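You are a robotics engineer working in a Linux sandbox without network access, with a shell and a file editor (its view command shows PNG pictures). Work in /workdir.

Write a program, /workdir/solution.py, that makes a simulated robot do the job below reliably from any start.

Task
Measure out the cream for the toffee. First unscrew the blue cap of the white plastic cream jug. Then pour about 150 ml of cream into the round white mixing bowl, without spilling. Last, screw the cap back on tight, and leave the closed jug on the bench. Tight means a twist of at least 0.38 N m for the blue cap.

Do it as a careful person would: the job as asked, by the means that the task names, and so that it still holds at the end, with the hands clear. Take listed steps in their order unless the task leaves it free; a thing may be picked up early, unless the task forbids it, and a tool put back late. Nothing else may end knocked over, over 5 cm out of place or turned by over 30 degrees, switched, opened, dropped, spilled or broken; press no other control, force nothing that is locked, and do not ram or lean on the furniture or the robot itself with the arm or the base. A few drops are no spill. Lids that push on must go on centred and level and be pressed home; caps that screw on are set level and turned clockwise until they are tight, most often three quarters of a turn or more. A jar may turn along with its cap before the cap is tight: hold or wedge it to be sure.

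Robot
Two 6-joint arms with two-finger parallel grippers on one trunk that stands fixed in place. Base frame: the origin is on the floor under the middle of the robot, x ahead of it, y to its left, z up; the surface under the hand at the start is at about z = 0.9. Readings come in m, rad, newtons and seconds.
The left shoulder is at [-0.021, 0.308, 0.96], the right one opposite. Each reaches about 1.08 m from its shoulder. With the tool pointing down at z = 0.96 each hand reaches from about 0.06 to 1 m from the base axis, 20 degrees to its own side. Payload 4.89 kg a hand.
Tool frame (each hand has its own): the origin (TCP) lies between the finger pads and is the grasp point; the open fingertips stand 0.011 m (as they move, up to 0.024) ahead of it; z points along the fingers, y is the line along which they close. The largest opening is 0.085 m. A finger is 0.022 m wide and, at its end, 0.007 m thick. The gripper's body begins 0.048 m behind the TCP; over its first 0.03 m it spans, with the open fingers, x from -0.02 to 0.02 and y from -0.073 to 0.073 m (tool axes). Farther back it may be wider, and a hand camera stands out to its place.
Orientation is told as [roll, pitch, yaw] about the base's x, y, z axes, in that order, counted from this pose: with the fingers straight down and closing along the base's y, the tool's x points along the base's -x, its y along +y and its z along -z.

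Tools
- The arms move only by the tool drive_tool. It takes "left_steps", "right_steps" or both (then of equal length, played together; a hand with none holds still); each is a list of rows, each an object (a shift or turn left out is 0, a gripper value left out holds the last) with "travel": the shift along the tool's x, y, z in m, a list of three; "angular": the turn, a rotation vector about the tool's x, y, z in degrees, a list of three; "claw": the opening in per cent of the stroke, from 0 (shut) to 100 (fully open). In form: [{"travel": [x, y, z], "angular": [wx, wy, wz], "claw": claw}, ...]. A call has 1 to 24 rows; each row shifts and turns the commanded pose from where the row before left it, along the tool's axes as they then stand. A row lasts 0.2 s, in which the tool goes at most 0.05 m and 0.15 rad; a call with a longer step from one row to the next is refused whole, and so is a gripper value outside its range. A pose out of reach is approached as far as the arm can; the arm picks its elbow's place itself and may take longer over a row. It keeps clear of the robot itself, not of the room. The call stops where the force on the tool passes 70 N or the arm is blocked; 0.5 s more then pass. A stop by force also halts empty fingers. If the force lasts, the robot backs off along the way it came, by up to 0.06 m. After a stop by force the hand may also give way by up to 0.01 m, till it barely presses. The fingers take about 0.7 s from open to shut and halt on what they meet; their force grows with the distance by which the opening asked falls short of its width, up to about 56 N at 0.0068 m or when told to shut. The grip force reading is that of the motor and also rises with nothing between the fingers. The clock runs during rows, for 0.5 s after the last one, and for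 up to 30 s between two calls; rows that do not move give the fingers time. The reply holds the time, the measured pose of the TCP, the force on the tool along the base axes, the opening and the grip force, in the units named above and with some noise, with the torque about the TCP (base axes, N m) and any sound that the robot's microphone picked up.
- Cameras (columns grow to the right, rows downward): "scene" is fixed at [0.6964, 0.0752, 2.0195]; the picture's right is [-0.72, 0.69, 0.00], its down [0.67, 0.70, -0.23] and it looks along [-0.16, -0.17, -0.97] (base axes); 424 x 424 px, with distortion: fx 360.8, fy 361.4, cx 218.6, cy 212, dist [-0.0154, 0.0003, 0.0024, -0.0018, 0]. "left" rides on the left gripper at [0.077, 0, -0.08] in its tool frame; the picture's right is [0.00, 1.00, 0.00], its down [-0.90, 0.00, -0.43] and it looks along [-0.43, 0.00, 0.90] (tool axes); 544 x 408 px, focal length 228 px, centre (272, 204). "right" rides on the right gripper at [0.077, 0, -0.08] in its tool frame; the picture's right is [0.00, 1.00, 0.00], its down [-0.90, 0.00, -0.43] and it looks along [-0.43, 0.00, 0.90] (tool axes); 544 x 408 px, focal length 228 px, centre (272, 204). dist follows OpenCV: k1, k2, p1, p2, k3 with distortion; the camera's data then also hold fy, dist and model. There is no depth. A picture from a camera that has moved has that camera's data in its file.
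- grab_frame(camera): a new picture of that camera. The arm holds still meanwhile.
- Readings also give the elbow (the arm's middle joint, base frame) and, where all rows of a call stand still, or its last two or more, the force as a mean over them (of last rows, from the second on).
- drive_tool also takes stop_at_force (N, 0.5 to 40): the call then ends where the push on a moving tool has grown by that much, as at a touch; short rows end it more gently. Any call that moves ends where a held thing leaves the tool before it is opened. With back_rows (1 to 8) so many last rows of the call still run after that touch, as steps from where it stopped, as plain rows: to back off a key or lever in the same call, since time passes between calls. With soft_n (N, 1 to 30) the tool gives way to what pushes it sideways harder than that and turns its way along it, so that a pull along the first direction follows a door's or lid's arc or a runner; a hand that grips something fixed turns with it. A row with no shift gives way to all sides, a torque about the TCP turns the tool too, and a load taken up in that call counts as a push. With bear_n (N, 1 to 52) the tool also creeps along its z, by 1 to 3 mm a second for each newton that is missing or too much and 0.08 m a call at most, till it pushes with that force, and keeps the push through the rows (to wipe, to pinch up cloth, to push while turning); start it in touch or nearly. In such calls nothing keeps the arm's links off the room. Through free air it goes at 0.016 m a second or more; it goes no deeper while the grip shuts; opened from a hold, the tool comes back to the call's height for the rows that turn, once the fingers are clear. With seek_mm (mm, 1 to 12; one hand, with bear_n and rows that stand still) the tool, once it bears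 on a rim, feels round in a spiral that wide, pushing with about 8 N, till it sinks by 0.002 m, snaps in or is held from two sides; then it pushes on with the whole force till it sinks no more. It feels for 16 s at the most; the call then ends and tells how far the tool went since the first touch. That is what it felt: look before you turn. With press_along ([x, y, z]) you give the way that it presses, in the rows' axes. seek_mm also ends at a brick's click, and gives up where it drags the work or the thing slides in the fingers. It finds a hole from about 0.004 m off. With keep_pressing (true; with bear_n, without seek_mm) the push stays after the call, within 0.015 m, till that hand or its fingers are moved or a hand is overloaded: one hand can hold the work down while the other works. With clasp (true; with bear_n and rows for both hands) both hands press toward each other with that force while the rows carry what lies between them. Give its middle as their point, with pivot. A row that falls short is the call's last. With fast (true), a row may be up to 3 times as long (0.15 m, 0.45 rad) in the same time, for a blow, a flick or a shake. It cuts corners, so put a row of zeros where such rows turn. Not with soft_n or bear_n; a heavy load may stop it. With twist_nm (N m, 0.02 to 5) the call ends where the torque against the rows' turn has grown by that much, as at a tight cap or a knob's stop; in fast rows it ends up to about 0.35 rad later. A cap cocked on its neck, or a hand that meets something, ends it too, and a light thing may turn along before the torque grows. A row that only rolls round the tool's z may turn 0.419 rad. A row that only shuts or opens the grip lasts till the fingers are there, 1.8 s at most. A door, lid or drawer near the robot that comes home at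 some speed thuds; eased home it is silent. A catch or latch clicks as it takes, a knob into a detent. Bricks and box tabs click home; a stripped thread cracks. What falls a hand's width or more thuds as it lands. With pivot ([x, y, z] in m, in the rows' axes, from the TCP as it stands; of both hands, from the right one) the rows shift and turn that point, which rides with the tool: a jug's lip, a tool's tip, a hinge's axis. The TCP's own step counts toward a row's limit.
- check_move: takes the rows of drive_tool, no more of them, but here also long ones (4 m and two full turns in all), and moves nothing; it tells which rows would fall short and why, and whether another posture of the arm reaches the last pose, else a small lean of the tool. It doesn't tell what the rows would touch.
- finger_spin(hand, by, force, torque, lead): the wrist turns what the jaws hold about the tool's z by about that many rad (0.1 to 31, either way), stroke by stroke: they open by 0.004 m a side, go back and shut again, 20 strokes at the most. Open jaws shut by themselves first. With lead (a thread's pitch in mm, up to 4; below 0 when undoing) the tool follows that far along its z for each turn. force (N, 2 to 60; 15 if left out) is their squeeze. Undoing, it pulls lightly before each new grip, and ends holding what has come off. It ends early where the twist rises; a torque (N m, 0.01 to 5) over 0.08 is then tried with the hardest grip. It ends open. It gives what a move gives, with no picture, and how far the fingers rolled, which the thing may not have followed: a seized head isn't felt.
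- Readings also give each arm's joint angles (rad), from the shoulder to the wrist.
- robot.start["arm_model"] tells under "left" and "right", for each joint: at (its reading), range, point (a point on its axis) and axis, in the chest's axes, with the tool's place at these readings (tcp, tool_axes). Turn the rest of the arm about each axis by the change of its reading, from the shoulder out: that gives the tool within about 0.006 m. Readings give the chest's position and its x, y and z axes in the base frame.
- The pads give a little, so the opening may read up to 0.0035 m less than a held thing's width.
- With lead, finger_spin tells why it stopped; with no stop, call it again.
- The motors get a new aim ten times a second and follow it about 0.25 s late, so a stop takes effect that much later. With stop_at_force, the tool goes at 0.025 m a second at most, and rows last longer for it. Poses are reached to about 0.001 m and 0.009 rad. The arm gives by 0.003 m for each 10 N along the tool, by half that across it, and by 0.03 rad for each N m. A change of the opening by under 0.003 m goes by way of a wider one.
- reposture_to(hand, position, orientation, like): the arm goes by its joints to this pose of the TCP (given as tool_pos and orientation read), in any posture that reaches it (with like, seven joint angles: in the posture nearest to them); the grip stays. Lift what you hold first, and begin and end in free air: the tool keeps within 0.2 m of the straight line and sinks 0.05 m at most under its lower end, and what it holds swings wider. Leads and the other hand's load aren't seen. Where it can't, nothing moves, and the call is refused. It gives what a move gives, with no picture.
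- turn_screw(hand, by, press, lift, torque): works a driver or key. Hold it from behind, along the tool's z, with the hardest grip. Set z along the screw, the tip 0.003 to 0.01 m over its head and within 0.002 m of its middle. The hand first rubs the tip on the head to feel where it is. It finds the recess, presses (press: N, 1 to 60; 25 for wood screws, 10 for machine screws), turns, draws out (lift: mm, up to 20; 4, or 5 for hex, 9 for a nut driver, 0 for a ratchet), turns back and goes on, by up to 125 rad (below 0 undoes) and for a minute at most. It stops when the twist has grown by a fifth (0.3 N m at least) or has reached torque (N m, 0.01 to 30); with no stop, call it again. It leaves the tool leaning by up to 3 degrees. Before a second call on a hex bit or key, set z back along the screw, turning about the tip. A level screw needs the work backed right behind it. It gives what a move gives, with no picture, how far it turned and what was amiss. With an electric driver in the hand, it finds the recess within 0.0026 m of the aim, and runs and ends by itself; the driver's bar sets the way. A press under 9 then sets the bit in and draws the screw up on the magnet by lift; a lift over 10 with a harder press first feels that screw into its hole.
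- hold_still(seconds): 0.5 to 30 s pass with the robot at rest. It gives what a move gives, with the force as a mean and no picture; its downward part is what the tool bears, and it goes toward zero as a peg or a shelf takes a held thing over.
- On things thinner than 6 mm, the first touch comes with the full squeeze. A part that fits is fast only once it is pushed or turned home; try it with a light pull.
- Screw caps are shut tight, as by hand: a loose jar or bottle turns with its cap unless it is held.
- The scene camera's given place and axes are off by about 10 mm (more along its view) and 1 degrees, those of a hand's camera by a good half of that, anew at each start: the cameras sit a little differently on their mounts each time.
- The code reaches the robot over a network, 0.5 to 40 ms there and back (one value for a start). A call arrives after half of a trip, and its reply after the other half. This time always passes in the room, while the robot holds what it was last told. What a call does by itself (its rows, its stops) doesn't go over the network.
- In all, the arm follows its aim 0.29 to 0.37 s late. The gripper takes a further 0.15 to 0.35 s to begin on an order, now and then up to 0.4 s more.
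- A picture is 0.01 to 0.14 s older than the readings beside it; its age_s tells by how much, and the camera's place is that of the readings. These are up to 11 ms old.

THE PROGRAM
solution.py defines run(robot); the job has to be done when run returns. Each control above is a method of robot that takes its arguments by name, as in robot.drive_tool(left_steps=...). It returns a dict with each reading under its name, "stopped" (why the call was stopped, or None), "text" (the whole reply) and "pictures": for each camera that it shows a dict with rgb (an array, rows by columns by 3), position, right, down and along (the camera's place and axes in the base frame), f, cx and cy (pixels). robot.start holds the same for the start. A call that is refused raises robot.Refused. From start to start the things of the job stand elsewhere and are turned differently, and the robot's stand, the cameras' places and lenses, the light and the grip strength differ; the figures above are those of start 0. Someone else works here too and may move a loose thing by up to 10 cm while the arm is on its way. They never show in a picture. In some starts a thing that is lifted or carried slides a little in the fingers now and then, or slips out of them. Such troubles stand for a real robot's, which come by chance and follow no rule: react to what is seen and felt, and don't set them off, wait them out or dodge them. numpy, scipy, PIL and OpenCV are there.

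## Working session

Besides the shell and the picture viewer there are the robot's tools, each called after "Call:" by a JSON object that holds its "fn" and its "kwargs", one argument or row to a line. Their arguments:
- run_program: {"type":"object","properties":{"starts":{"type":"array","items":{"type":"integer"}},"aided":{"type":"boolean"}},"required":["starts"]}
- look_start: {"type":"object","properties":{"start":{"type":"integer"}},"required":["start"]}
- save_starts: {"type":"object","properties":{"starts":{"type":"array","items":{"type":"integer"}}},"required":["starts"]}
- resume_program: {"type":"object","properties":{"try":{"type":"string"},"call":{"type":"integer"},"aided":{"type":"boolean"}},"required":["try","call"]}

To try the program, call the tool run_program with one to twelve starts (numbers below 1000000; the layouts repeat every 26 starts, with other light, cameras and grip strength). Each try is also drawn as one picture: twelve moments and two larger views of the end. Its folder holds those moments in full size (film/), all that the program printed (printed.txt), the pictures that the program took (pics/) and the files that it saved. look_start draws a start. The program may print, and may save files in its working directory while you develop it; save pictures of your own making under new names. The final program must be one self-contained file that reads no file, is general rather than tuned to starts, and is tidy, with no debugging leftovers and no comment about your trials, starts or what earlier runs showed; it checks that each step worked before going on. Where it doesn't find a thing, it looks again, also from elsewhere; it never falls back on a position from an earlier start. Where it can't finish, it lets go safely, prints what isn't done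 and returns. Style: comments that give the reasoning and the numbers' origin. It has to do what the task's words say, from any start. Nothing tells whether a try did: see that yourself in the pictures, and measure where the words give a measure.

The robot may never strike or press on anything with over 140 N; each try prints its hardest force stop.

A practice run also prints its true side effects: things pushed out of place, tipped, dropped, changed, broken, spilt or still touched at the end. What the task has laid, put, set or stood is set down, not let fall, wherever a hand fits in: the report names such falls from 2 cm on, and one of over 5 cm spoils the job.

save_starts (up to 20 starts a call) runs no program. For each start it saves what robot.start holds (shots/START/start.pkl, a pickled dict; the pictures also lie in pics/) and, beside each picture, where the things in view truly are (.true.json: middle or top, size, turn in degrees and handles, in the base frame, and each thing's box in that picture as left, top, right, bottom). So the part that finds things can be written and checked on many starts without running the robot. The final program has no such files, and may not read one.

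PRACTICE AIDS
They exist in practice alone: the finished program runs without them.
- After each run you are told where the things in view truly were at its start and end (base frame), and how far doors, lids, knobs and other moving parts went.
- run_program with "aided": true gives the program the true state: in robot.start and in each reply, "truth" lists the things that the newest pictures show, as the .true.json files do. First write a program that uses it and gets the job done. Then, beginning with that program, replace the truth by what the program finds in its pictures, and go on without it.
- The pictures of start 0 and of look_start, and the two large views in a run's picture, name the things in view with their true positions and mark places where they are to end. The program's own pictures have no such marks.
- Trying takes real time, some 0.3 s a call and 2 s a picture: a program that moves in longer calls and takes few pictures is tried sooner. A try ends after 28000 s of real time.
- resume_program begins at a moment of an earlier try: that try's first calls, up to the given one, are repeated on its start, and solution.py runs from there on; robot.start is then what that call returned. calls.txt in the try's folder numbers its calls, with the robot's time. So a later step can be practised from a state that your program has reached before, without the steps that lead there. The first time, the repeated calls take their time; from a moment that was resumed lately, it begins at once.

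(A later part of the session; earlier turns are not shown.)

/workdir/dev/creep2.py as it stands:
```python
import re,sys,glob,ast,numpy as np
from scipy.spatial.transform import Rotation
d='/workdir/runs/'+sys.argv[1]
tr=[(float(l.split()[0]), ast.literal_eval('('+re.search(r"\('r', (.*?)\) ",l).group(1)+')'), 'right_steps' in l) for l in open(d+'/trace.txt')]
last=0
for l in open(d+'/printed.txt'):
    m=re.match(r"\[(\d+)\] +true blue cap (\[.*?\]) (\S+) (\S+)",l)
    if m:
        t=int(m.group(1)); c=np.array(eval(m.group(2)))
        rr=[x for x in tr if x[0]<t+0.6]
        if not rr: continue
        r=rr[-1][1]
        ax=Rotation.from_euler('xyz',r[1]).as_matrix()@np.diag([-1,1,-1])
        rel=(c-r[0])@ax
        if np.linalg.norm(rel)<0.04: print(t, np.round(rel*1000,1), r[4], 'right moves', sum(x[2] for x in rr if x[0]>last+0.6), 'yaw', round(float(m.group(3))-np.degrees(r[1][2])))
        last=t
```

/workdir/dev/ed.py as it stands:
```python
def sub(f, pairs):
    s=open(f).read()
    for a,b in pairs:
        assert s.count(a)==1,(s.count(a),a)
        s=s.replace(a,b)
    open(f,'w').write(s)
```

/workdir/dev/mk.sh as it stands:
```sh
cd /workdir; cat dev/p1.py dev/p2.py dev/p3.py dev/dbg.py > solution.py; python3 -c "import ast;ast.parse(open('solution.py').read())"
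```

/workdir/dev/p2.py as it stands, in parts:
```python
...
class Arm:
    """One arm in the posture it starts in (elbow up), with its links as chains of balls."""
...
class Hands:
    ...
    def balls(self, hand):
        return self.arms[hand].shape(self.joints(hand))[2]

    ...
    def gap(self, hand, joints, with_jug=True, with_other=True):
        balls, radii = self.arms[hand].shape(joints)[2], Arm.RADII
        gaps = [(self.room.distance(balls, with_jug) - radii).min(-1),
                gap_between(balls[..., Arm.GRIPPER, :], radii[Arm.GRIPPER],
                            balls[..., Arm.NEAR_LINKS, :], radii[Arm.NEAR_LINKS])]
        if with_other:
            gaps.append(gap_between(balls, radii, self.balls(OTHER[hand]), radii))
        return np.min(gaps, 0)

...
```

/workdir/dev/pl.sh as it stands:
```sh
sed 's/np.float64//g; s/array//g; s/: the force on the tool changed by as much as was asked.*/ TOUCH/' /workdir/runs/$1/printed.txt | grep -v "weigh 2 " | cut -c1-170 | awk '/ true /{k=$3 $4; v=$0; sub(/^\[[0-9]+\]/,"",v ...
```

```bash
cd /workdir; cat dev/ed.py; python3 - <<'E'
import sys; sys.path.insert(0,'dev')
from ed import sub
sub('/workdir/dev/p2.py',[("""                            balls[..., Arm.NEAR_LINKS, :], radii[Arm.NEAR_LINKS])]
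""","""                            balls[..., Arm.NEAR_LINKS, :], radii[Arm.NEAR_LINKS]) - 0.02]     # the robot's own margin
""")])
E
(timeout 280 python3 dev/t_plan.py rand 1 | sed 's/\[array.*//' | cut -c1-230 > /tmp/a.txt) & (timeout 280 python3 dev/t_plan.py open 1 | sed 's/\[array.*//' | cut -c1-230 > /tmp/b.txt); wait; cat /tmp/a.txt /tmp/b.txt
```

```text
def sub(f, pairs):
    s=open(f).read()
    for a,b in pairs:
        assert s.count(a)==1,(s.count(a),a)
        s=s.replace(a,b)
    open(f,'w').write(s)
0 [-0.03 -0.19] -128 ok [('r', (0.0), [120, 0, 103]), ('l', (0.7), [60, 20, 103])] [(0.031, 'l', 'move', 'reach', 1004), (0.031, 'r', 'travel', '<module>', 35)] 
1 [ 0.17 -0.42] -28 ok [('r', (0.8), [15, 65, 3]), ('l', (1103.5), [0, 0, 3])] [(0.01, 'r', 'carry_jug', 'hold_jug', 1048), (0.01, 'r', 'move', 'carry_jug', 986)] 
2 [ 0.11 -0.39] 18 ok [('r', (0.5), [330, 50, -43]), ('l', (1.1), [315, 50, -43])] [(0.02, 'r', 'carry_jug', 'hold_jug', 1048), (0.02, 'r', 'move', 'carry_jug', 986)] 
3 [-0.25 -0.26] 14 ok [('r', (0.0), [0, 0, -39]), ('l', (0.7), [300, 20, -39])] [(0.031, 'l', 'move', 'reach', 1004), (0.031, 'r', 'travel', '<module>', 35)] 
4 [-0.11 -0.25] -71 ok [('r', (0.0), [60, 0, 46]), ('l', (0.5), [0, 0, 46])] [(0.031, 'l', 'move', 'reach', 1004), (0.031, 'r', 'travel', '<module>', 35)] 
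5 [-0.06 -0.49] -35 ok [('r', (0.4), [345, 35, 10]), ('l', (0.9), [345, 35, 10])] [(0.031, 'l', 'move', 'reach', 1004), (0.031, 'r', 'travel', '<module>', 35)] 
6 [-0.17 -0.44] 90 ok [('r', (0.2), [240, 20, -115]), ('l', (0.7), [240, 20, -115])] [(0.031, 'l', 'move', 'reach', 1004), (0.031, 'r', 'travel', '<module>', 35)] 
7 [-0.13 -0.36] 173 ok [('r', (0.0), [165, 0, 162]), ('l', (0.7), [75, 20, 162])] [(0.031, 'l', 'move', 'reach', 1004), (0.031, 'r', 'travel', '<module>', 35)] 
8 [ 0.17 -0.27] 15 ok [('r', (1.0), [15, 65, -40]), ('l', (1.4), [0, 65, -40])] [(0.007, 'r', 'carry_jug', 'hold_jug', 1048), (0.007, 'r', 'move', 'carry_jug', 986)] 
9 [-0.14 -0.48] 169 ok [('r', (0.2), [135, 20, 166]), ('l', (1.6), [135, 20, 83])] [(0.031, 'l', 'move', 'reach', 1004), (0.031, 'r', 'travel', '<module>', 35)] 
10 [-0.03 -0.5 ] 44 ok [('r', (0.4), [270, 35, -69]), ('l', (0.9), [255, 35, -69])] [(0.031, 'l', 'move', 'reach', 1004), (0.031, 'r', 'travel', '<module>', 35)] 
11 [ 0.09 -0.31] 150 ok [('r', (2.3), [165, 50, 0]), ('l', (1.8), [240, 35, -175])] [(0.011, 'l', 'move', 'carry_jug', 986), (0.013, 'l', 'carry_jug', 'hold_jug', 1048)] 
12 [-0.24 -0.34] -15 ok [('r', (0.0), [15, 0, -10]), ('l', (0.7), [315, 20, -10])] [(0.031, 'l', 'move', 'reach', 1004), (0.031, 'r', 'travel', '<module>', 35)] 
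13 [-0.23 -0.3 ] 127 ok [('r', (0.0), [240, 0, -152]), ('l', (0.7), [270, 20, -152])] [(0.031, 'l', 'move', 'reach', 1004), (0.031, 'r', 'travel', '<module>', 35)] 
14 [ 0.01 -0.44] 122 ok [('r', (1.0), [195, 20, -74]), ('l', (1.8), [195, 50, -74]), ('r', (0.0), [240, 0, -74]), ('l', (0.7), [285, 20, -74])] [(0.031, 'l', 'move', 'reach', 1004), (0.031, 'r', 'travel', '<module>', 35)] 
15 [-0.03 -0.35] 91 ok [('r', (0.0), [240, 0, -116]), ('l', (0.7), [255, 20, -116])] [(0.031, 'l', 'move', 'reach', 1004), (0.031, 'r', 'travel', '<module>', 35)] 
16 [-0.19 -0.24] 66 ok [('r', (0.0), [300, 0, -91]), ('l', (0.5), [225, 0, -91])] [(0.031, 'l', 'move', 'reach', 1004), (0.031, 'r', 'travel', '<module>', 35)] 
17 [ 0.09 -0.47] 109 ok [('r', (1.2), [225, 50, -67]), ('l', (1.7), [210, 50, -67]), ('r', (0.0), [240, 0, -67]), ('l', (0.7), [270, 20, -67])] [(0.031, 'l', 'move', 'reach', 1004), (0.031, 'r', 'travel', '<module>', 35)] 
18 [-0.17 -0.51] 128 ok [('r', (0.3), [240, 35, -153]), ('l', (2.4), [195, 50, -76])] [(0.031, 'l', 'move', 'reach', 1004), (0.031, 'r', 'travel', '<module>', 35)] 
19 [ 0.13 -0.22] -10 ok [('r', (0.7), [45, 65, -15]), ('l', (1.8), [15, 50, -15])] [(0.027, 'r', 'move', 'carry_jug', 986), (0.028, 'r', 'carry_jug', 'hold_jug', 1048)] 
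20 [-0.14 -0.54] 52 ok [('r', (0.8), [240, 35, -39]), ('l', (1.0), [270, 50, -77]), ('r', (0.0), [240, 0, -39]), ('l', (0.7), [300, 20, -39])] [(0.031, 'l', 'move', 'reach', 1004), (0.031, 'r', 'travel', '<module>', 35)] 
21 [ 0.06 -0.23] -78 ok [('r', (0.4), [60, 35, 53]), ('l', (0.8), [45, 35, 53])] [(0.031, 'l', 'move', 'reach', 1004), (0.031, 'r', 'travel', '<module>', 35)] 
22 [-0.16 -0.3 ] 110 ok [('r', (0.0), [240, 0, -135]), ('l', (0.7), [270, 20, -135])] [(0.031, 'l', 'move', 'reach', 1004), (0.031, 'r', 'travel', '<module>', 35)] 
23 [ 0.17 -0.48] -6 TROUBLE there is no room to take hold of the jug [('r', (1004.1), [330, 50, -19]), ('l', (1004.2), [315, 65, -19])] [(0.105, 'l', 'travel', 'wait_near', 596)] [] 0.4s
24 [ 0.14 -0.38] 32 ok [('r', (1.0), [330, 65, -29]), ('l', (1103.5), [300, 0, -57]), ('r', (0.1), [0, 0, -29]), ('l', (0.7), [300, 20, -29])] [(0.025, 'r', 'move', 'carry_jug', 986), (0.026, 'r', 'carry_jug', 'hold_jug', 1048)] 
25 [-0.25 -0.29] 151 ok [('r', (0.0), [240, 0, -176]), ('l', (1.6), [165, 20, -88])] [(0.031, 'l', 'move', 'reach', 1004), (0.031, 'r', 'travel', '<module>', 35)] 
0 [-0.07 -0.18] -128 ok [('l', (0.8), [0, 20, 103])] [(0.031, 'l', 'move', 'reach', 1004), (0.031, 'r', 'travel', '<module>', 35)] 
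1 [ 0.1  -0.34] -28 ok [('l', (1.0), [0, 50, 3])] [(0.027, 'l', 'move', 'carry_jug', 986), (0.028, 'l', 'carry_jug', 'hold_jug', 1048)] 
2 [ 0.05 -0.32] 18 ok [('l', (1.0), [270, 50, -43])] [(0.031, 'l', 'move', 'reach', 1004), (0.031, 'r', 'travel', '<module>', 35)] 
3 [-0.25 -0.23] 14 ok [('l', (0.7), [0, 20, -39])] [(0.031, 'l', 'move', 'reach', 1004), (0.031, 'r', 'travel', '<module>', 35)] 
4 [-0.13 -0.22] -71 ok [('l', (0.5), [0, 0, 46])] [(0.031, 'l', 'move', 'reach', 1004), (0.031, 'r', 'travel', '<module>', 35)] 
5 [-0.09 -0.39] -35 ok [('l', (0.7), [0, 20, 10])] [(0.031, 'l', 'move', 'reach', 1004), (0.031, 'r', 'travel', '<module>', 35)] 
6 [-0.18 -0.35] 90 ok [('l', (0.6), [270, 0, -115])] [(0.031, 'l', 'move', 'reach', 1004), (0.031, 'r', 'travel', '<module>', 35)] 
7 [-0.15 -0.3 ] 173 ok [('l', (0.6), [90, 0, 162])] [(0.031, 'l', 'move', 'reach', 1004), (0.031, 'r', 'travel', '<module>', 35)] 
8 [ 0.11 -0.24] 15 ok [('l', (1.0), [0, 50, -40])] [(0.026, 'l', 'move', 'carry_jug', 986), (0.027, 'l', 'carry_jug', 'hold_jug', 1048)] 
9 [-0.15 -0.38] 169 ok [('l', (1.0), [60, 20, 166])] [(0.031, 'l', 'move', 'reach', 1004), (0.031, 'r', 'travel', '<module>', 35)] 
10 [-0.06 -0.39] 44 ok [('l', (0.7), [270, 20, -69])] [(0.031, 'l', 'move', 'reach', 1004), (0.031, 'r', 'travel', '<module>', 35)] 
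11 [ 0.04 -0.27] 150 ok [('l', (1.0), [240, 20, -175])] [(0.016, 'r', 'travel', 'wait_near', 596), (0.024, 'r', 'travel', '<module>', 35)] 
12 [-0.24 -0.29] -15 ok [('l', (0.7), [0, 20, -10])] [(0.024, 'r', 'travel', 'wait_near', 596), (0.031, 'l', 'move', 'reach', 1004)] 
13 [-0.24 -0.26] 127 ok [('l', (0.7), [270, 20, -152])] [(0.031, 'l', 'move', 'reach', 1004), (0.031, 'r', 'travel', '<module>', 35)] 
14 [-0.03 -0.35] 122 ok [('l', (1.8), [195, 35, -74]), ('l', (0.9), [270, 35, -74])] [(0.031, 'l', 'move', 'reach', 1004), (0.031, 'r', 'travel', '<module>', 35)] 
15 [-0.07 -0.29] 91 ok [('l', (0.7), [270, 20, -116])] [(0.031, 'l', 'move', 'reach', 1004), (0.031, 'r', 'travel', '<module>', 35)] 
16 [-0.2  -0.22] 66 ok [('l', (0.5), [270, 0, -91])] [(0.031, 'l', 'move', 'reach', 1004), (0.031, 'r', 'travel', '<module>', 35)] 
17 [ 0.04 -0.37] 109 ok [('l', (1.5), [255, 50, -134])] [(0.026, 'l', 'move', 'carry_jug', 998), (0.031, 'l', 'move', 'reach', 1004)] 
18 [-0.19 -0.4 ] 128 ok [('l', (1.8), [195, 35, -76]), ('l', (0.9), [270, 35, -76])] [(0.031, 'l', 'move', 'reach', 1004), (0.031, 'r', 'travel', '<module>', 35)] 
19 [ 0.07 -0.2 ] -10 ok [('l', (0.8), [0, 35, -15])] [(0.031, 'l', 'move', 'reach', 1004), (0.031, 'r', 'travel', '<module>', 35)] 
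20 [-0.16 -0.42] 52 ok [('l', (0.7), [270, 20, -77])] [(0.031, 'l', 'move', 'reach', 1004), (0.031, 'r', 'travel', '<module>', 35)] 
21 [ 0.01 -0.21] -78 ok [('l', (0.7), [0, 20, 53])] [(0.031, 'l', 'move', 'reach', 1004), (0.031, 'r', 'travel', '<module>', 35)] 
22 [-0.18 -0.26] 110 ok [('l', (0.7), [270, 20, -135])] [(0.031, 'l', 'move', 'reach', 1004), (0.031, 'r', 'travel', '<module>', 35)] 
23 [ 0.11 -0.38] -6 ok [('l', (1.0), [0, 50, -19])] [(0.026, 'l', 'move', 'carry_jug', 986), (0.027, 'l', 'carry_jug', 'hold_jug', 1048)] 
24 [ 0.08 -0.31] 32 ok [('l', (1.0), [270, 50, -57])] [(0.029, 'l', 'carry_jug', 'hold_jug', 1048), (0.031, 'l', 'move', 'carry_jug', 986)] 
25 [-0.25 -0.25] 151 ok [('l', (0.9), [255, 20, -176])] [(0.031, 'l', 'move', 'reach', 1004), (0.031, 'r', 'travel', '<module>', 35)] 
```

```bash
cd /workdir; sh dev/mk.sh
```

```text
(no output)
```

Call:
{"fn": "run_program", "kwargs": {
  "starts": [3016,3021],
  "aided": true
}}

```text
start 3016: the program ran to its end; ended at 380 s after 148 calls; force stops 0; side effects: none; picture: runs/034_start3016/film.png
truly, at the start (base frame, m): cream jug middle [0.738, -0.318, 1.024], turned 154.0 degrees; white mixing bowl middle [0.642, 0.122, 1.042], turned 180.0 degrees; pin magnet middle [0.762, 0.052, 1.316], turned 0.0 degrees; bench scale tare key middle [0.5, 0.051, 0.939], slid to -0.0 (shut 0.0, open 0.002); round cake tin middle [0.435, -0.662, 1.183], turned -140.0 degrees; bench scale power key middle [0.5, 0.191, 0.939], slid to -0.0 (shut 0.0, open 0.002)
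truly, at the end (base frame, m): cream jug middle [0.518, -0.184, 1.024], turned -27.0 degrees; white mixing bowl middle [0.642, 0.122, 1.042], turned -180.0 degrees; blue cap middle [0.509, -0.179, 1.144], turned -100.0 degrees; pin magnet middle [0.762, 0.052, 1.316], turned 0.0 degrees; hob power key middle [0.487, 0.337, 0.964], slid to -0.0 (shut 0.0, open 0.002); bench scale power key middle [0.5, 0.191, 0.939], slid to -0.0 (shut 0.0, open 0.002); butter piece middle [0.619, 0.401, 1.059], turned -168.0 degrees; hob plus key middle [0.487, 0.385, 0.964], slid to -0.0 (shut 0.0, open 0.002); bench scale tare key middle [0.5, 0.051, 0.939], slid to -0.0 (shut 0.0, open 0.002); butter piece middle [0.68, 0.395, 1.063], turned -162.0 degrees; hob minus key middle [0.487, 0.423, 0.964], slid to -0.0 (shut 0.0, open 0.002); round cake tin middle [0.435, -0.662, 1.183], turned -140.0 degrees; butter piece middle [0.61, 0.488, 1.066], turned -180.0 degrees; bench scale middle [0.603, 0.122, 0.939], turned -90.0 degrees; butter piece middle [0.672, 0.453, 1.058], turned -166.0 degrees
truly, parts that move: bench scale tare key slides from 0 (shut) to 2 (open) mm: -0 at the start, -0 to -0 on the way, -0 at the end; bench scale power key slides from 0 (shut) to 2 (open) mm: -0 at the start, -0 to -0 on the way, -0 at the end; hob power key slides from 0 (shut) to 2 (open) mm: -0 at the start, -0 to -0 on the way, -0 at the end; hob plus key slides from 0 (shut) to 2 (open) mm: -0 at the start, -0 to -0 on the way, -0 at the end; hob minus key slides from 0 (shut) to 2 (open) mm: -0 at the start, -0 to -0 on the way, -0 at the end
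ped in row 11 (left hand): the force on the tool changed by as much as was asked; the commanded pose now l 
[308]     true cream jug [0.52, -0.184, 1.024] -25.000 0
[308]     true blue cap [0.512, -0.177, 1.223] 172.000 0
[308] check_jug [ 0.5107 -0.177   0.9   ] [ 0.5067 -0.181   0.9   ] -23.000 0.660 was [ 0.5107 -0.177   0.9   ] -25.000
[311]     true cream jug [0.52, -0.184, 1.024] -25.000 0
[311]     true blue cap [0.511, -0.178, 1.223] 172.000 0
[311] check_jug [ 0.5067 -0.181   0.9   ] [ 0.5082 -0.1795  0.9   ] -25.000 0.651 was [ 0.5067 -0.181   0.9   ] -23.000
[318]     true cream jug [0.521, -0.185, 1.024] -25.000 0
[318]     true blue cap [0.511, -0.178, 1.223] 172.000 0
[318] check_jug [ 0.5082 -0.1795  0.9   ] [ 0.5077 -0.18    0.9   ] -25.000 0.598 was [ 0.5082 -0.1795  0.9   ] -25.000
[318]     true cream jug [0.521, -0.184, 1.024] -25.000 0
[318]     true blue cap [0.511, -0.178, 1.223] 172.000 0
[318] measure_cap [ 0.5099 -0.1776  1.2208] [-0.0255 -0.0148  0.    ] 0.007
[323]   STOP drive_tool stopped in row 13 (right hand): the force on the tool changed by as much as was asked; the commanded pose now  
[323] touch [-0.0005  0.0002  0.0057]
[327]   STOP drive_tool stopped in row 3 (right hand): it sank and bears again, or is held from two sides; the commanded pose is now t 
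[327] seek [ 0.0007 -0.0003 -0.0024]
[330]     true cream jug [0.52, -0.185, 1.024] -25.000 0
[330]     true blue cap [0.51, -0.18, 1.147] 172.000 0
[330] spot_cap [(array([ 0.5085, -0.1795,  1.1441]), np.float64(0.017))]
[330] check_jug [ 0.5085 -0.1795  1.1441] [ 0.507  -0.1805  0.9   ] -24.000 0.588 was [ 0.5077 -0.18    0.9   ] -25.000
[330]     true cream jug [0.52, -0.185, 1.024] -25.000 0
[330]     true blue cap [0.51, -0.18, 1.147] 172.000 0
[330] measure_cap [ 0.5083 -0.1799  1.1452] [0. 0. 0.] 0.014
[330] HIGH 3.412
[363]   STOP finger_spin the twist at the wrist rose to the torque asked for 4.363
[368]     true cream jug [0.518, -0.184, 1.024] -27.000 0
[368]     true blue cap [0.509, -0.179, 1.144] -100.000 0
[368] spot_cap [(array([ 0.5064, -0.1792,  1.1437]), np.float64(0.017))]
[368] check_jug [ 0.5064 -0.1792  1.1437] [ 0.5064 -0.1777  0.9   ] -28.000 0.615 was [ 0.5085 -0.1795  0.9   ] -24.000
[368]     true cream jug [0.518, -0.184, 1.024] -27.000 0
[368]     true blue cap [0.509, -0.179, 1.144] -100.000 0
[368] measure_cap [ 0.5065 -0.1785  1.1421] [0. 0. 0.] 0.014
[368] HIGH 0.386
Poured 150 ml of cream, by weight.
[380] END real 2080.110 cpu 14.680

start 3021: the program ran to its end; ended at 425 s after 164 calls; force stops 0; side effects: none; picture: runs/034_start3021/film.png
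truly, at the start (base frame, m): cream jug middle [0.449, -0.074, 1.024], turned 95.0 degrees; white mixing bowl middle [0.692, 0.172, 1.042], turned 180.0 degrees; blue cap middle [0.45, -0.085, 1.144], turned 95.0 degrees
truly, at the end (base frame, m): cream jug middle [0.578, -0.138, 1.024], turned -31.0 degrees; white mixing bowl middle [0.692, 0.172, 1.042], turned 180.0 degrees; blue cap middle [0.569, -0.133, 1.144], turned -127.0 degrees; pin magnet middle [0.812, 0.102, 1.316], turned 0.0 degrees; hob power key middle [0.537, 0.387, 0.964], slid to -0.0 (shut 0.0, open 0.002); bench scale power key middle [0.55, 0.241, 0.939], slid to -0.0 (shut 0.0, open 0.002); butter piece middle [0.669, 0.451, 1.059], turned -168.0 degrees; hob plus key middle [0.537, 0.435, 0.964], slid to -0.0 (shut 0.0, open 0.002); bench scale tare key middle [0.55, 0.101, 0.939], slid to -0.0 (shut 0.0, open 0.002); butter piece middle [0.73, 0.445, 1.063], turned -162.0 degrees; hob minus key middle [0.537, 0.473, 0.964], slid to -0.0 (shut 0.0, open 0.002); round cake tin middle [0.484, -0.612, 1.183], turned -140.0 degrees; butter piece middle [0.66, 0.538, 1.066], turned 180.0 degrees; bench scale middle [0.653, 0.172, 0.939], turned -90.0 degrees; butter piece middle [0.722, 0.503, 1.058], turned -166.0 degrees
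truly, parts that move: bench scale power key slides from 0 (shut) to 2 (open) mm: -0 at the start, -0 to -0 on the way, -0 at the end; hob power key slides from 0 (shut) to 2 (open) mm: -0 at the start, -0 to -0 on the way, -0 at the end; bench scale tare key slides from 0 (shut) to 2 (open) mm: -0 at the start, -0 to -0 on the way, -0 at the end; hob plus key slides from 0 (shut) to 2 (open) mm: -0 at the start, -0 to -0 on the way, -0 at the end; hob minus key slides from 0 (shut) to 2 (open) mm: -0 at the start, -0 to -0 on the way, -0 at the end
9748] lag 5.556 10.346
[326] weigh 25 146.327 est 147.246 3.158 surplus [-251.92   -236.8752] lag 5.590 10.345
[344] set_down 8.878 [-2.2858  0.8068  0.    ]
[348]   STOP drive_tool stopped in row 13 (left hand): the force on the tool changed by as much as was asked; the commanded pose now l 
[355]     true cream jug [0.58, -0.14, 1.024] -31.000 0
[355]     true blue cap [0.571, -0.136, 1.222] 143.000 0
[355] check_jug [ 0.5715 -0.136   0.9   ] [ 0.57  -0.135  0.9  ] -29.000 0.689 was [ 0.5715 -0.136   0.9   ] -24.000
[358]     true cream jug [0.58, -0.14, 1.024] -31.000 0
[358]     true blue cap [0.571, -0.136, 1.222] 142.000 0
[358] check_jug [ 0.57  -0.135  0.9  ] [ 0.5705 -0.135   0.9   ] -30.000 0.694 was [ 0.57  -0.135  0.9  ] -29.000
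[365]     true cream jug [0.58, -0.14, 1.024] -31.000 0
[365]     true blue cap [0.571, -0.136, 1.222] 142.000 0
[365] check_jug [ 0.5705 -0.135   0.9   ] [ 0.5705 -0.1345  0.9   ] -31.000 0.596 was [ 0.5705 -0.135   0.9   ] -30.000
[365]     true cream jug [0.58, -0.14, 1.024] -31.000 0
[365]     true blue cap [0.571, -0.136, 1.222] 142.000 0
[365] measure_cap [ 0.5706 -0.137   1.2201] [-0.0154 -0.0116  0.    ] 0.008
[371]   STOP drive_tool stopped in row 16 (right hand): the force on the tool changed by as much as was asked; the commanded pose now  
[371] touch [-0.0001 -0.0004 -0.0001]
[374]     true cream jug [0.58, -0.14, 1.024] -31.000 0
[374]     true blue cap [0.571, -0.134, 1.147] 143.000 0
[374] spot_cap [(array([ 0.571 , -0.1334,  1.1441]), np.float64(0.021))]
[374] check_jug [ 0.571  -0.1334  1.1441] [ 0.5715 -0.1334  0.9   ] -31.000 0.608 was [ 0.5705 -0.1345  0.9   ] -31.000
[374]     true cream jug [0.58, -0.14, 1.024] -31.000 0
[374]     true blue cap [0.571, -0.134, 1.147] 144.000 0
[374] measure_cap [ 0.5709 -0.1336  1.1444] [0. 0. 0.] 0.021
[374] HIGH 3.475
[408]   STOP finger_spin the twist at the wrist rose to the torque asked for 4.363
[413]     true cream jug [0.578, -0.138, 1.024] -31.000 0
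[413]     true blue cap [0.569, -0.133, 1.144] -127.000 0
[413] spot_cap [(array([ 0.5683, -0.1337,  1.1437]), np.float64(0.022))]
[413] check_jug [ 0.5683 -0.1337  1.1437] [ 0.5693 -0.1312  0.9   ] -33.000 0.557 was [ 0.571  -0.1334  0.9   ] -31.000
[413]     true cream jug [0.578, -0.138, 1.024] -31.000 0
[413]     true blue cap [0.569, -0.133, 1.144] -127.000 0
[413] measure_cap [ 0.5687 -0.1326  1.1414] [0. 0. 0.] 0.018
[413] HIGH 0.503
Poured 147 ml of cream, by weight.
[425] END real 2169.500 cpu 59.881
```

```bash
cd /workdir; sh dev/pl.sh 034_start3021 | grep -v "weigh " | head -120; cat dev/rep.py
```

```text
[0]     true cream jug [0.449, -0.074, 1.024] 95.000 0
[0]     true blue cap [0.45, -0.085, 1.144] 95.000 0
[0] mount left [-0.0015 -0.0015  0.0141] 0.523
[0] mount right [-0.0006 -0.0036  0.0063] 0.591
[5] bowl [0.685 0.171 1.107] [0.688 0.15  1.107] [0.685 0.151 1.107] 0.896 [0.688 0.17  0.9  ]
[5] spot_cap [(([ 0.4447, -0.0825,  1.144 ]), (0.012))]
[5] spot_jug [ 0.4432 -0.089   0.9   ] -1.379 0.656 [0.6556]
[5] plan right 0.013 0.077 [75.  0. 54.]
[5] plan left 0.700 0.104 [30. 20. 54.]
[10] spot_cap [(([ 0.4491, -0.0851,  1.1438]), (0.012))]
[10] check_jug [ 0.4491 -0.0851  1.1438] [ 0.4526 -0.0871  0.9   ] -76.000 0.476 was [ 0.4432 -0.089   0.9   ] -79.000
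[21]   STOP drive_tool stopped in row 8 (right hand) TOUCH
unscrew: the jug no longer hangs in the right hand
[28]     true cream jug [0.476, -0.111, 1.024] 126.000 0
[28]     true blue cap [0.482, -0.119, 1.144] 126.000 0
[28] spot_cap [(([ 0.4764, -0.1173,  1.144 ]), (0.012))]
[28] spot_jug [ 0.4744 -0.1208  0.9   ] 2.164 0.653 [0.6532]
[28] plan right 0.023 0.077 [ 255.    0. -149.]
[28] plan left 0.728 0.105 [ 255.   20. -149.]
[30] spot_cap [(([ 0.4811, -0.1197,  1.1437]), (0.014))]
[30] check_jug [ 0.4811 -0.1197  1.1437] [ 0.4831 -0.1202  0.9   ] 128.000 0.697 was [ 0.4744 -0.1208  0.9   ] 124.000
[53] set_down 10.370 [0.5036 0.5755 0.    ]
[56]   STOP drive_tool stopped in row 11 (right hand) TOUCH
[67]     true cream jug [0.577, -0.136, 1.024] -25.000 0
[67]     true blue cap [0.567, -0.132, 1.144] -25.000 0
[67] spot_cap [(([ 0.5671, -0.1328,  1.1436]), (0.026))]
[67] check_jug [ 0.5671 -0.1328  1.1436] [ 0.5676 -0.1313  0.9   ] -26.000 0.754 was [ 0.5664 -0.1299  0.9   ] -20.717
[72] spot_cap [(([ 0.5671, -0.1328,  1.1436]), (0.031))]
[72] check_jug [ 0.5671 -0.1328  1.1436] [ 0.5676 -0.1313  0.9   ] -26.000 0.707 was [ 0.5671 -0.1328  0.9   ] -26.000
[81]     true cream jug [0.577, -0.137, 1.024] -26.000 0
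[81]     true blue cap [0.567, -0.132, 1.144] -26.000 0
[81] spot_cap [(([ 0.5671, -0.1334,  1.1436]), (0.023))]
[81] check_jug [ 0.5671 -0.1334  1.1436] [ 0.5676 -0.1319  0.9   ] -26.000 0.595 was [ 0.5671 -0.1328  0.9   ] -26.000
[81] measure_cap [ 0.5677 -0.1323  1.1409] [0. 0. 0.] 0.015
[108]   STOP finger_spin it has come off its thread and is still held -4.887
[117]     true cream jug [0.577, -0.138, 1.024] -26.000 0
[117]     true blue cap [0.517, -0.19, 1.254] 142.000 0
[117] check_bowl scene [0.688 0.17  1.107] 0.893
[150] pour plan 0.003 [0.667  0.0727 1.1771]
[153]   STOP drive_tool stopped in row 2 (left hand) TOUCH
pour: the jug no longer hangs in the left hand
[165]     true cream jug [0.58, -0.142, 1.024] -29.000 0
[165]     true blue cap [0.359, -0.23, 1.314] 78.000 17
[165] spot_jug [ 0.5635 -0.139   0.9   ] -0.506 0.723 [0.4274 0.4316 0.4365 0.4706 0.7231]
[165] check_jug [ 0.5635 -0.139   0.9   ] [ 0.57  -0.136  0.9  ] -29.000 0.585 was [ 0.5635 -0.139   0.9   ] -29.000
[201] check_jug [ 0.57  -0.136  0.9  ] [ 0.5705 -0.1355  0.9   ] -29.000 0.573 was [ 0.57  -0.136  0.9  ] -29.000
[208]     true cream jug [0.581, -0.142, 1.024] -29.000 0
[208] check_jug [ 0.5705 -0.1355  0.9   ] [ 0.5715 -0.136   0.9   ] -24.000 0.499 was [ 0.5705 -0.1355  0.9   ] -29.000
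[208] check_bowl scene [0.688 0.17  1.107] 0.895
[211] pour plan 0.002 [0.6658 0.0727 1.1777]
[224]     true cream jug [0.668, 0.021, 1.154] -14.000 63
[224] check_bowl scene [0.69  0.172 1.107] 0.861
[344] set_down 8.878 [-2.2858  0.8068  0.    ]
[348]   STOP drive_tool stopped in row 13 (left hand) TOUCH
[355]     true cream jug [0.58, -0.14, 1.024] -31.000 0
[355]     true blue cap [0.571, -0.136, 1.222] 143.000 0
[355] check_jug [ 0.5715 -0.136   0.9   ] [ 0.57  -0.135  0.9  ] -29.000 0.689 was [ 0.5715 -0.136   0.9   ] -24.000
[358]     true blue cap [0.571, -0.136, 1.222] 142.000 0
[358] check_jug [ 0.57  -0.135  0.9  ] [ 0.5705 -0.135   0.9   ] -30.000 0.694 was [ 0.57  -0.135  0.9  ] -29.000
[365] check_jug [ 0.5705 -0.135   0.9   ] [ 0.5705 -0.1345  0.9   ] -31.000 0.596 was [ 0.5705 -0.135   0.9   ] -30.000
[365] measure_cap [ 0.5706 -0.137   1.2201] [-0.0154 -0.0116  0.    ] 0.008
[371]   STOP drive_tool stopped in row 16 (right hand) TOUCH
[371] touch [-0.0001 -0.0004 -0.0001]
[374]     true blue cap [0.571, -0.134, 1.147] 143.000 0
[374] spot_cap [(([ 0.571 , -0.1334,  1.1441]), (0.021))]
[374] check_jug [ 0.571  -0.1334  1.1441] [ 0.5715 -0.1334  0.9   ] -31.000 0.608 was [ 0.5705 -0.1345  0.9   ] -31.000
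[374]     true blue cap [0.571, -0.134, 1.147] 144.000 0
[374] measure_cap [ 0.5709 -0.1336  1.1444] [0. 0. 0.] 0.021
[374] HIGH 3.475
[408]   STOP finger_spin the twist at the wrist rose to the torque asked for 4.363
[413]     true cream jug [0.578, -0.138, 1.024] -31.000 0
[413]     true blue cap [0.569, -0.133, 1.144] -127.000 0
[413] spot_cap [(([ 0.5683, -0.1337,  1.1437]), (0.022))]
[413] check_jug [ 0.5683 -0.1337  1.1437] [ 0.5693 -0.1312  0.9   ] -33.000 0.557 was [ 0.571  -0.1334  0.9   ] -31.000
[413] measure_cap [ 0.5687 -0.1326  1.1414] [0. 0. 0.] 0.018
[413] HIGH 0.503
Poured 147 ml of cream, by weight.
[425] END real 2169.500 cpu 59.881
import sys,glob,re,cv2,numpy as np
runs=sorted(glob.glob(f'/workdir/runs/{sys.argv[1]}_start*')); ims=[]
for r in runs:
    T=open(r+'/printed.txt').read().split('\n')
    print(r.split('/')[-1],[l[:110] for l in T if l and not l.startswith('[')],[l.split('set_down')[1] for l in T if 'set_down' in l])
    f=sorted(glob.glob(r+'/film/*.png'))[-1]; im=cv2.imread(f); im=cv2.resize(im,(400,400),interpolation=cv2.INTER_AREA)
    cv2.putText(im,r.split('start')[-1],(4,20),0,0.7,(0,0,255),2); ims.append(im)
ims+=[ims[0]*0]*(-len(ims)%4)
cv2.imwrite('/workdir/dev/m.png',np.vstack([np.hstack(ims[i:i+4]) for i in range(0,len(ims),4)]))
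```

```bash
cd /workdir; sh dev/pl.sh 034_start3016 | grep -v "weigh " | head -60; python3 dev/creep2.py 034_start3021 | tail -20
```

```text
[0]     true cream jug [0.738, -0.318, 1.024] 154.000 0
[0] mount left [ 0.003  -0.0024 -0.0018] 0.588
[0] mount right [-0.0024  0.0045  0.003 ] 0.546
[5] bowl [0.632 0.124 1.107] [0.663 0.114 1.107] [0.662 0.114 1.107] 0.739 [0.633 0.124 0.9  ]
[5] spot_cap [(([ 0.7338, -0.3274,  1.144 ]), (0.042)), (([1.0495, 0.0212, 1.144 ]), (0.523)), (([0.9214, 0.0504, 1.144 ]), (0.894))]
[5] spot_jug [ 0.7373 -0.3299  0.9   ] 2.723 0.806 [0.8058]
[5] plan right 1.944 0.025 [150.   50.   89.5]
[5] plan left 2.864 0.031 [165.  50.   0.]
[13]     true blue cap [0.748, -0.323, 1.144] 154.000 0
[13] spot_cap [(([ 0.7475, -0.3212,  1.1435]), (0.021))]
[13] check_jug [ 0.7475 -0.3212  1.1435] [ 0.7515 -0.3262  0.9   ] 154.000 0.764 was [ 0.7373 -0.3299  0.9   ] 156.000
[39] set_down 10.402 [0.502 0.502 0.   ]
[42]   STOP drive_tool stopped in row 11 (right hand) TOUCH
[45] plan right 0.050 0.096 [105.       0.      91.3925]
[45] plan left 0.710 0.062 [60.     20.     91.3925]
[52]     true cream jug [0.511, -0.188, 1.024] -117.000 0
[52]     true blue cap [0.516, -0.178, 1.144] -117.000 0
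[52] spot_cap [(([ 0.515 , -0.1766,  1.1439]), (0.006))]
[52] check_jug [ 0.515  -0.1766  1.1439] [ 0.515  -0.1756  0.9   ] -115.393 0.721 was [ 0.5141 -0.1769  0.9   ] -116.393
[70] set_down 10.207 [0.     0.0731 0.    ]
[73]   STOP drive_tool stopped in row 11 (right hand) TOUCH
[77]     true cream jug [0.523, -0.181, 1.024] -24.000 0
[77]     true blue cap [0.513, -0.176, 1.144] -24.000 0
[77] spot_cap [(([ 0.5111, -0.1768,  1.1436]), (0.02))]
[77] check_jug [ 0.5111 -0.1768  1.1436] [ 0.5106 -0.1758  0.9   ] -25.000 0.670 was [ 0.5125 -0.1757  0.9   ] -23.729
[83] spot_cap [(([ 0.5111, -0.1768,  1.1436]), (0.02))]
[83] check_jug [ 0.5111 -0.1768  1.1436] [ 0.5101 -0.1763  0.9   ] -23.000 0.692 was [ 0.5111 -0.1768  0.9   ] -25.000
[91]     true blue cap [0.513, -0.177, 1.144] -24.000 0
[91] spot_cap [(([ 0.5107, -0.177 ,  1.1437]), (0.018))]
[91] check_jug [ 0.5107 -0.177   1.1437] [ 0.5107 -0.176   0.9   ] -25.000 0.575 was [ 0.5111 -0.1768  0.9   ] -23.000
[91] measure_cap [ 0.511  -0.1763  1.1418] [0. 0. 0.] 0.014
[117]   STOP finger_spin it has come off its thread and is still held -4.887
[126]     true cream jug [0.523, -0.182, 1.024] -24.000 0
[126]     true blue cap [0.464, -0.235, 1.255] 172.000 0
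[126] check_bowl scene [0.631 0.124 1.107] 0.735
[160] pour plan 0.003 [0.6148 0.0258 1.1774]
[172]     true cream jug [0.619, -0.026, 1.154] -9.000 63
[172]     true blue cap [0.464, -0.236, 1.255] 172.000 0
[172] check_bowl scene [0.635 0.127 1.107] 0.797
[290]   STOP drive_tool stopped in row 12 (left hand) TOUCH
[298] set_down 8.655 [-2.3446  1.9308  0.    ]
[302]   STOP drive_tool stopped in row 11 (left hand) TOUCH
[308]     true cream jug [0.52, -0.184, 1.024] -25.000 0
[308]     true blue cap [0.512, -0.177, 1.223] 172.000 0
[308] check_jug [ 0.5107 -0.177   0.9   ] [ 0.5067 -0.181   0.9   ] -23.000 0.660 was [ 0.5107 -0.177   0.9   ] -25.000
[311]     true blue cap [0.511, -0.178, 1.223] 172.000 0
[311] check_jug [ 0.5067 -0.181   0.9   ] [ 0.5082 -0.1795  0.9   ] -25.000 0.651 was [ 0.5067 -0.181   0.9   ] -23.000
[318]     true cream jug [0.521, -0.185, 1.024] -25.000 0
[318] check_jug [ 0.5082 -0.1795  0.9   ] [ 0.5077 -0.18    0.9   ] -25.000 0.598 was [ 0.5082 -0.1795  0.9   ] -25.000
[318]     true cream jug [0.521, -0.184, 1.024] -25.000 0
[318] measure_cap [ 0.5099 -0.1776  1.2208] [-0.0255 -0.0148  0.    ] 0.007
[323]   STOP drive_tool stopped in row 13 (right hand) TOUCH
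[323] touch [-0.0005  0.0002  0.0057]
[327]   STOP drive_tool stopped in row 3 (right hand): it sank and bears again, or is held from two sides; the commanded pose is now t 
[327] seek [ 0.0007 -0.0003 -0.0024]
[330]     true cream jug [0.52, -0.185, 1.024] -25.000 0
[330]     true blue cap [0.51, -0.18, 1.147] 172.000 0
[330] spot_cap [(([ 0.5085, -0.1795,  1.1441]), (0.017))]
[330] check_jug [ 0.5085 -0.1795  1.1441] [ 0.507  -0.1805  0.9   ] -24.000 0.588 was [ 0.5077 -0.18    0.9   ] -25.000
[330] measure_cap [ 0.5083 -0.1799  1.1452] [0. 0. 0.] 0.014
117 [0.9 0.2 5.9] 0.0426 right moves 6 yaw 77
165 [ 0.2 -0.1  5.6] 0.0426 right moves 1 yaw 78
165 [ 0.2 -0.1  5.6] 0.0426 right moves 0 yaw 78
201 [0.1 0.  5.6] 0.0426 right moves 0 yaw 78
208 [-0.   0.   5.8] 0.0426 right moves 0 yaw 78
208 [-0.   0.   5.8] 0.0426 right moves 0 yaw 78
224 [ 0.3 -0.1  5.5] 0.0426 right moves 0 yaw 78
355 [0.7 0.  5.5] 0.0426 right moves 1 yaw 78
358 [ 0.2 -0.   5.6] 0.0426 right moves 0 yaw 77
365 [ 0.3 -0.   5.6] 0.0426 right moves 0 yaw 77
365 [ 0.3 -0.   5.6] 0.0426 right moves 0 yaw 77
```

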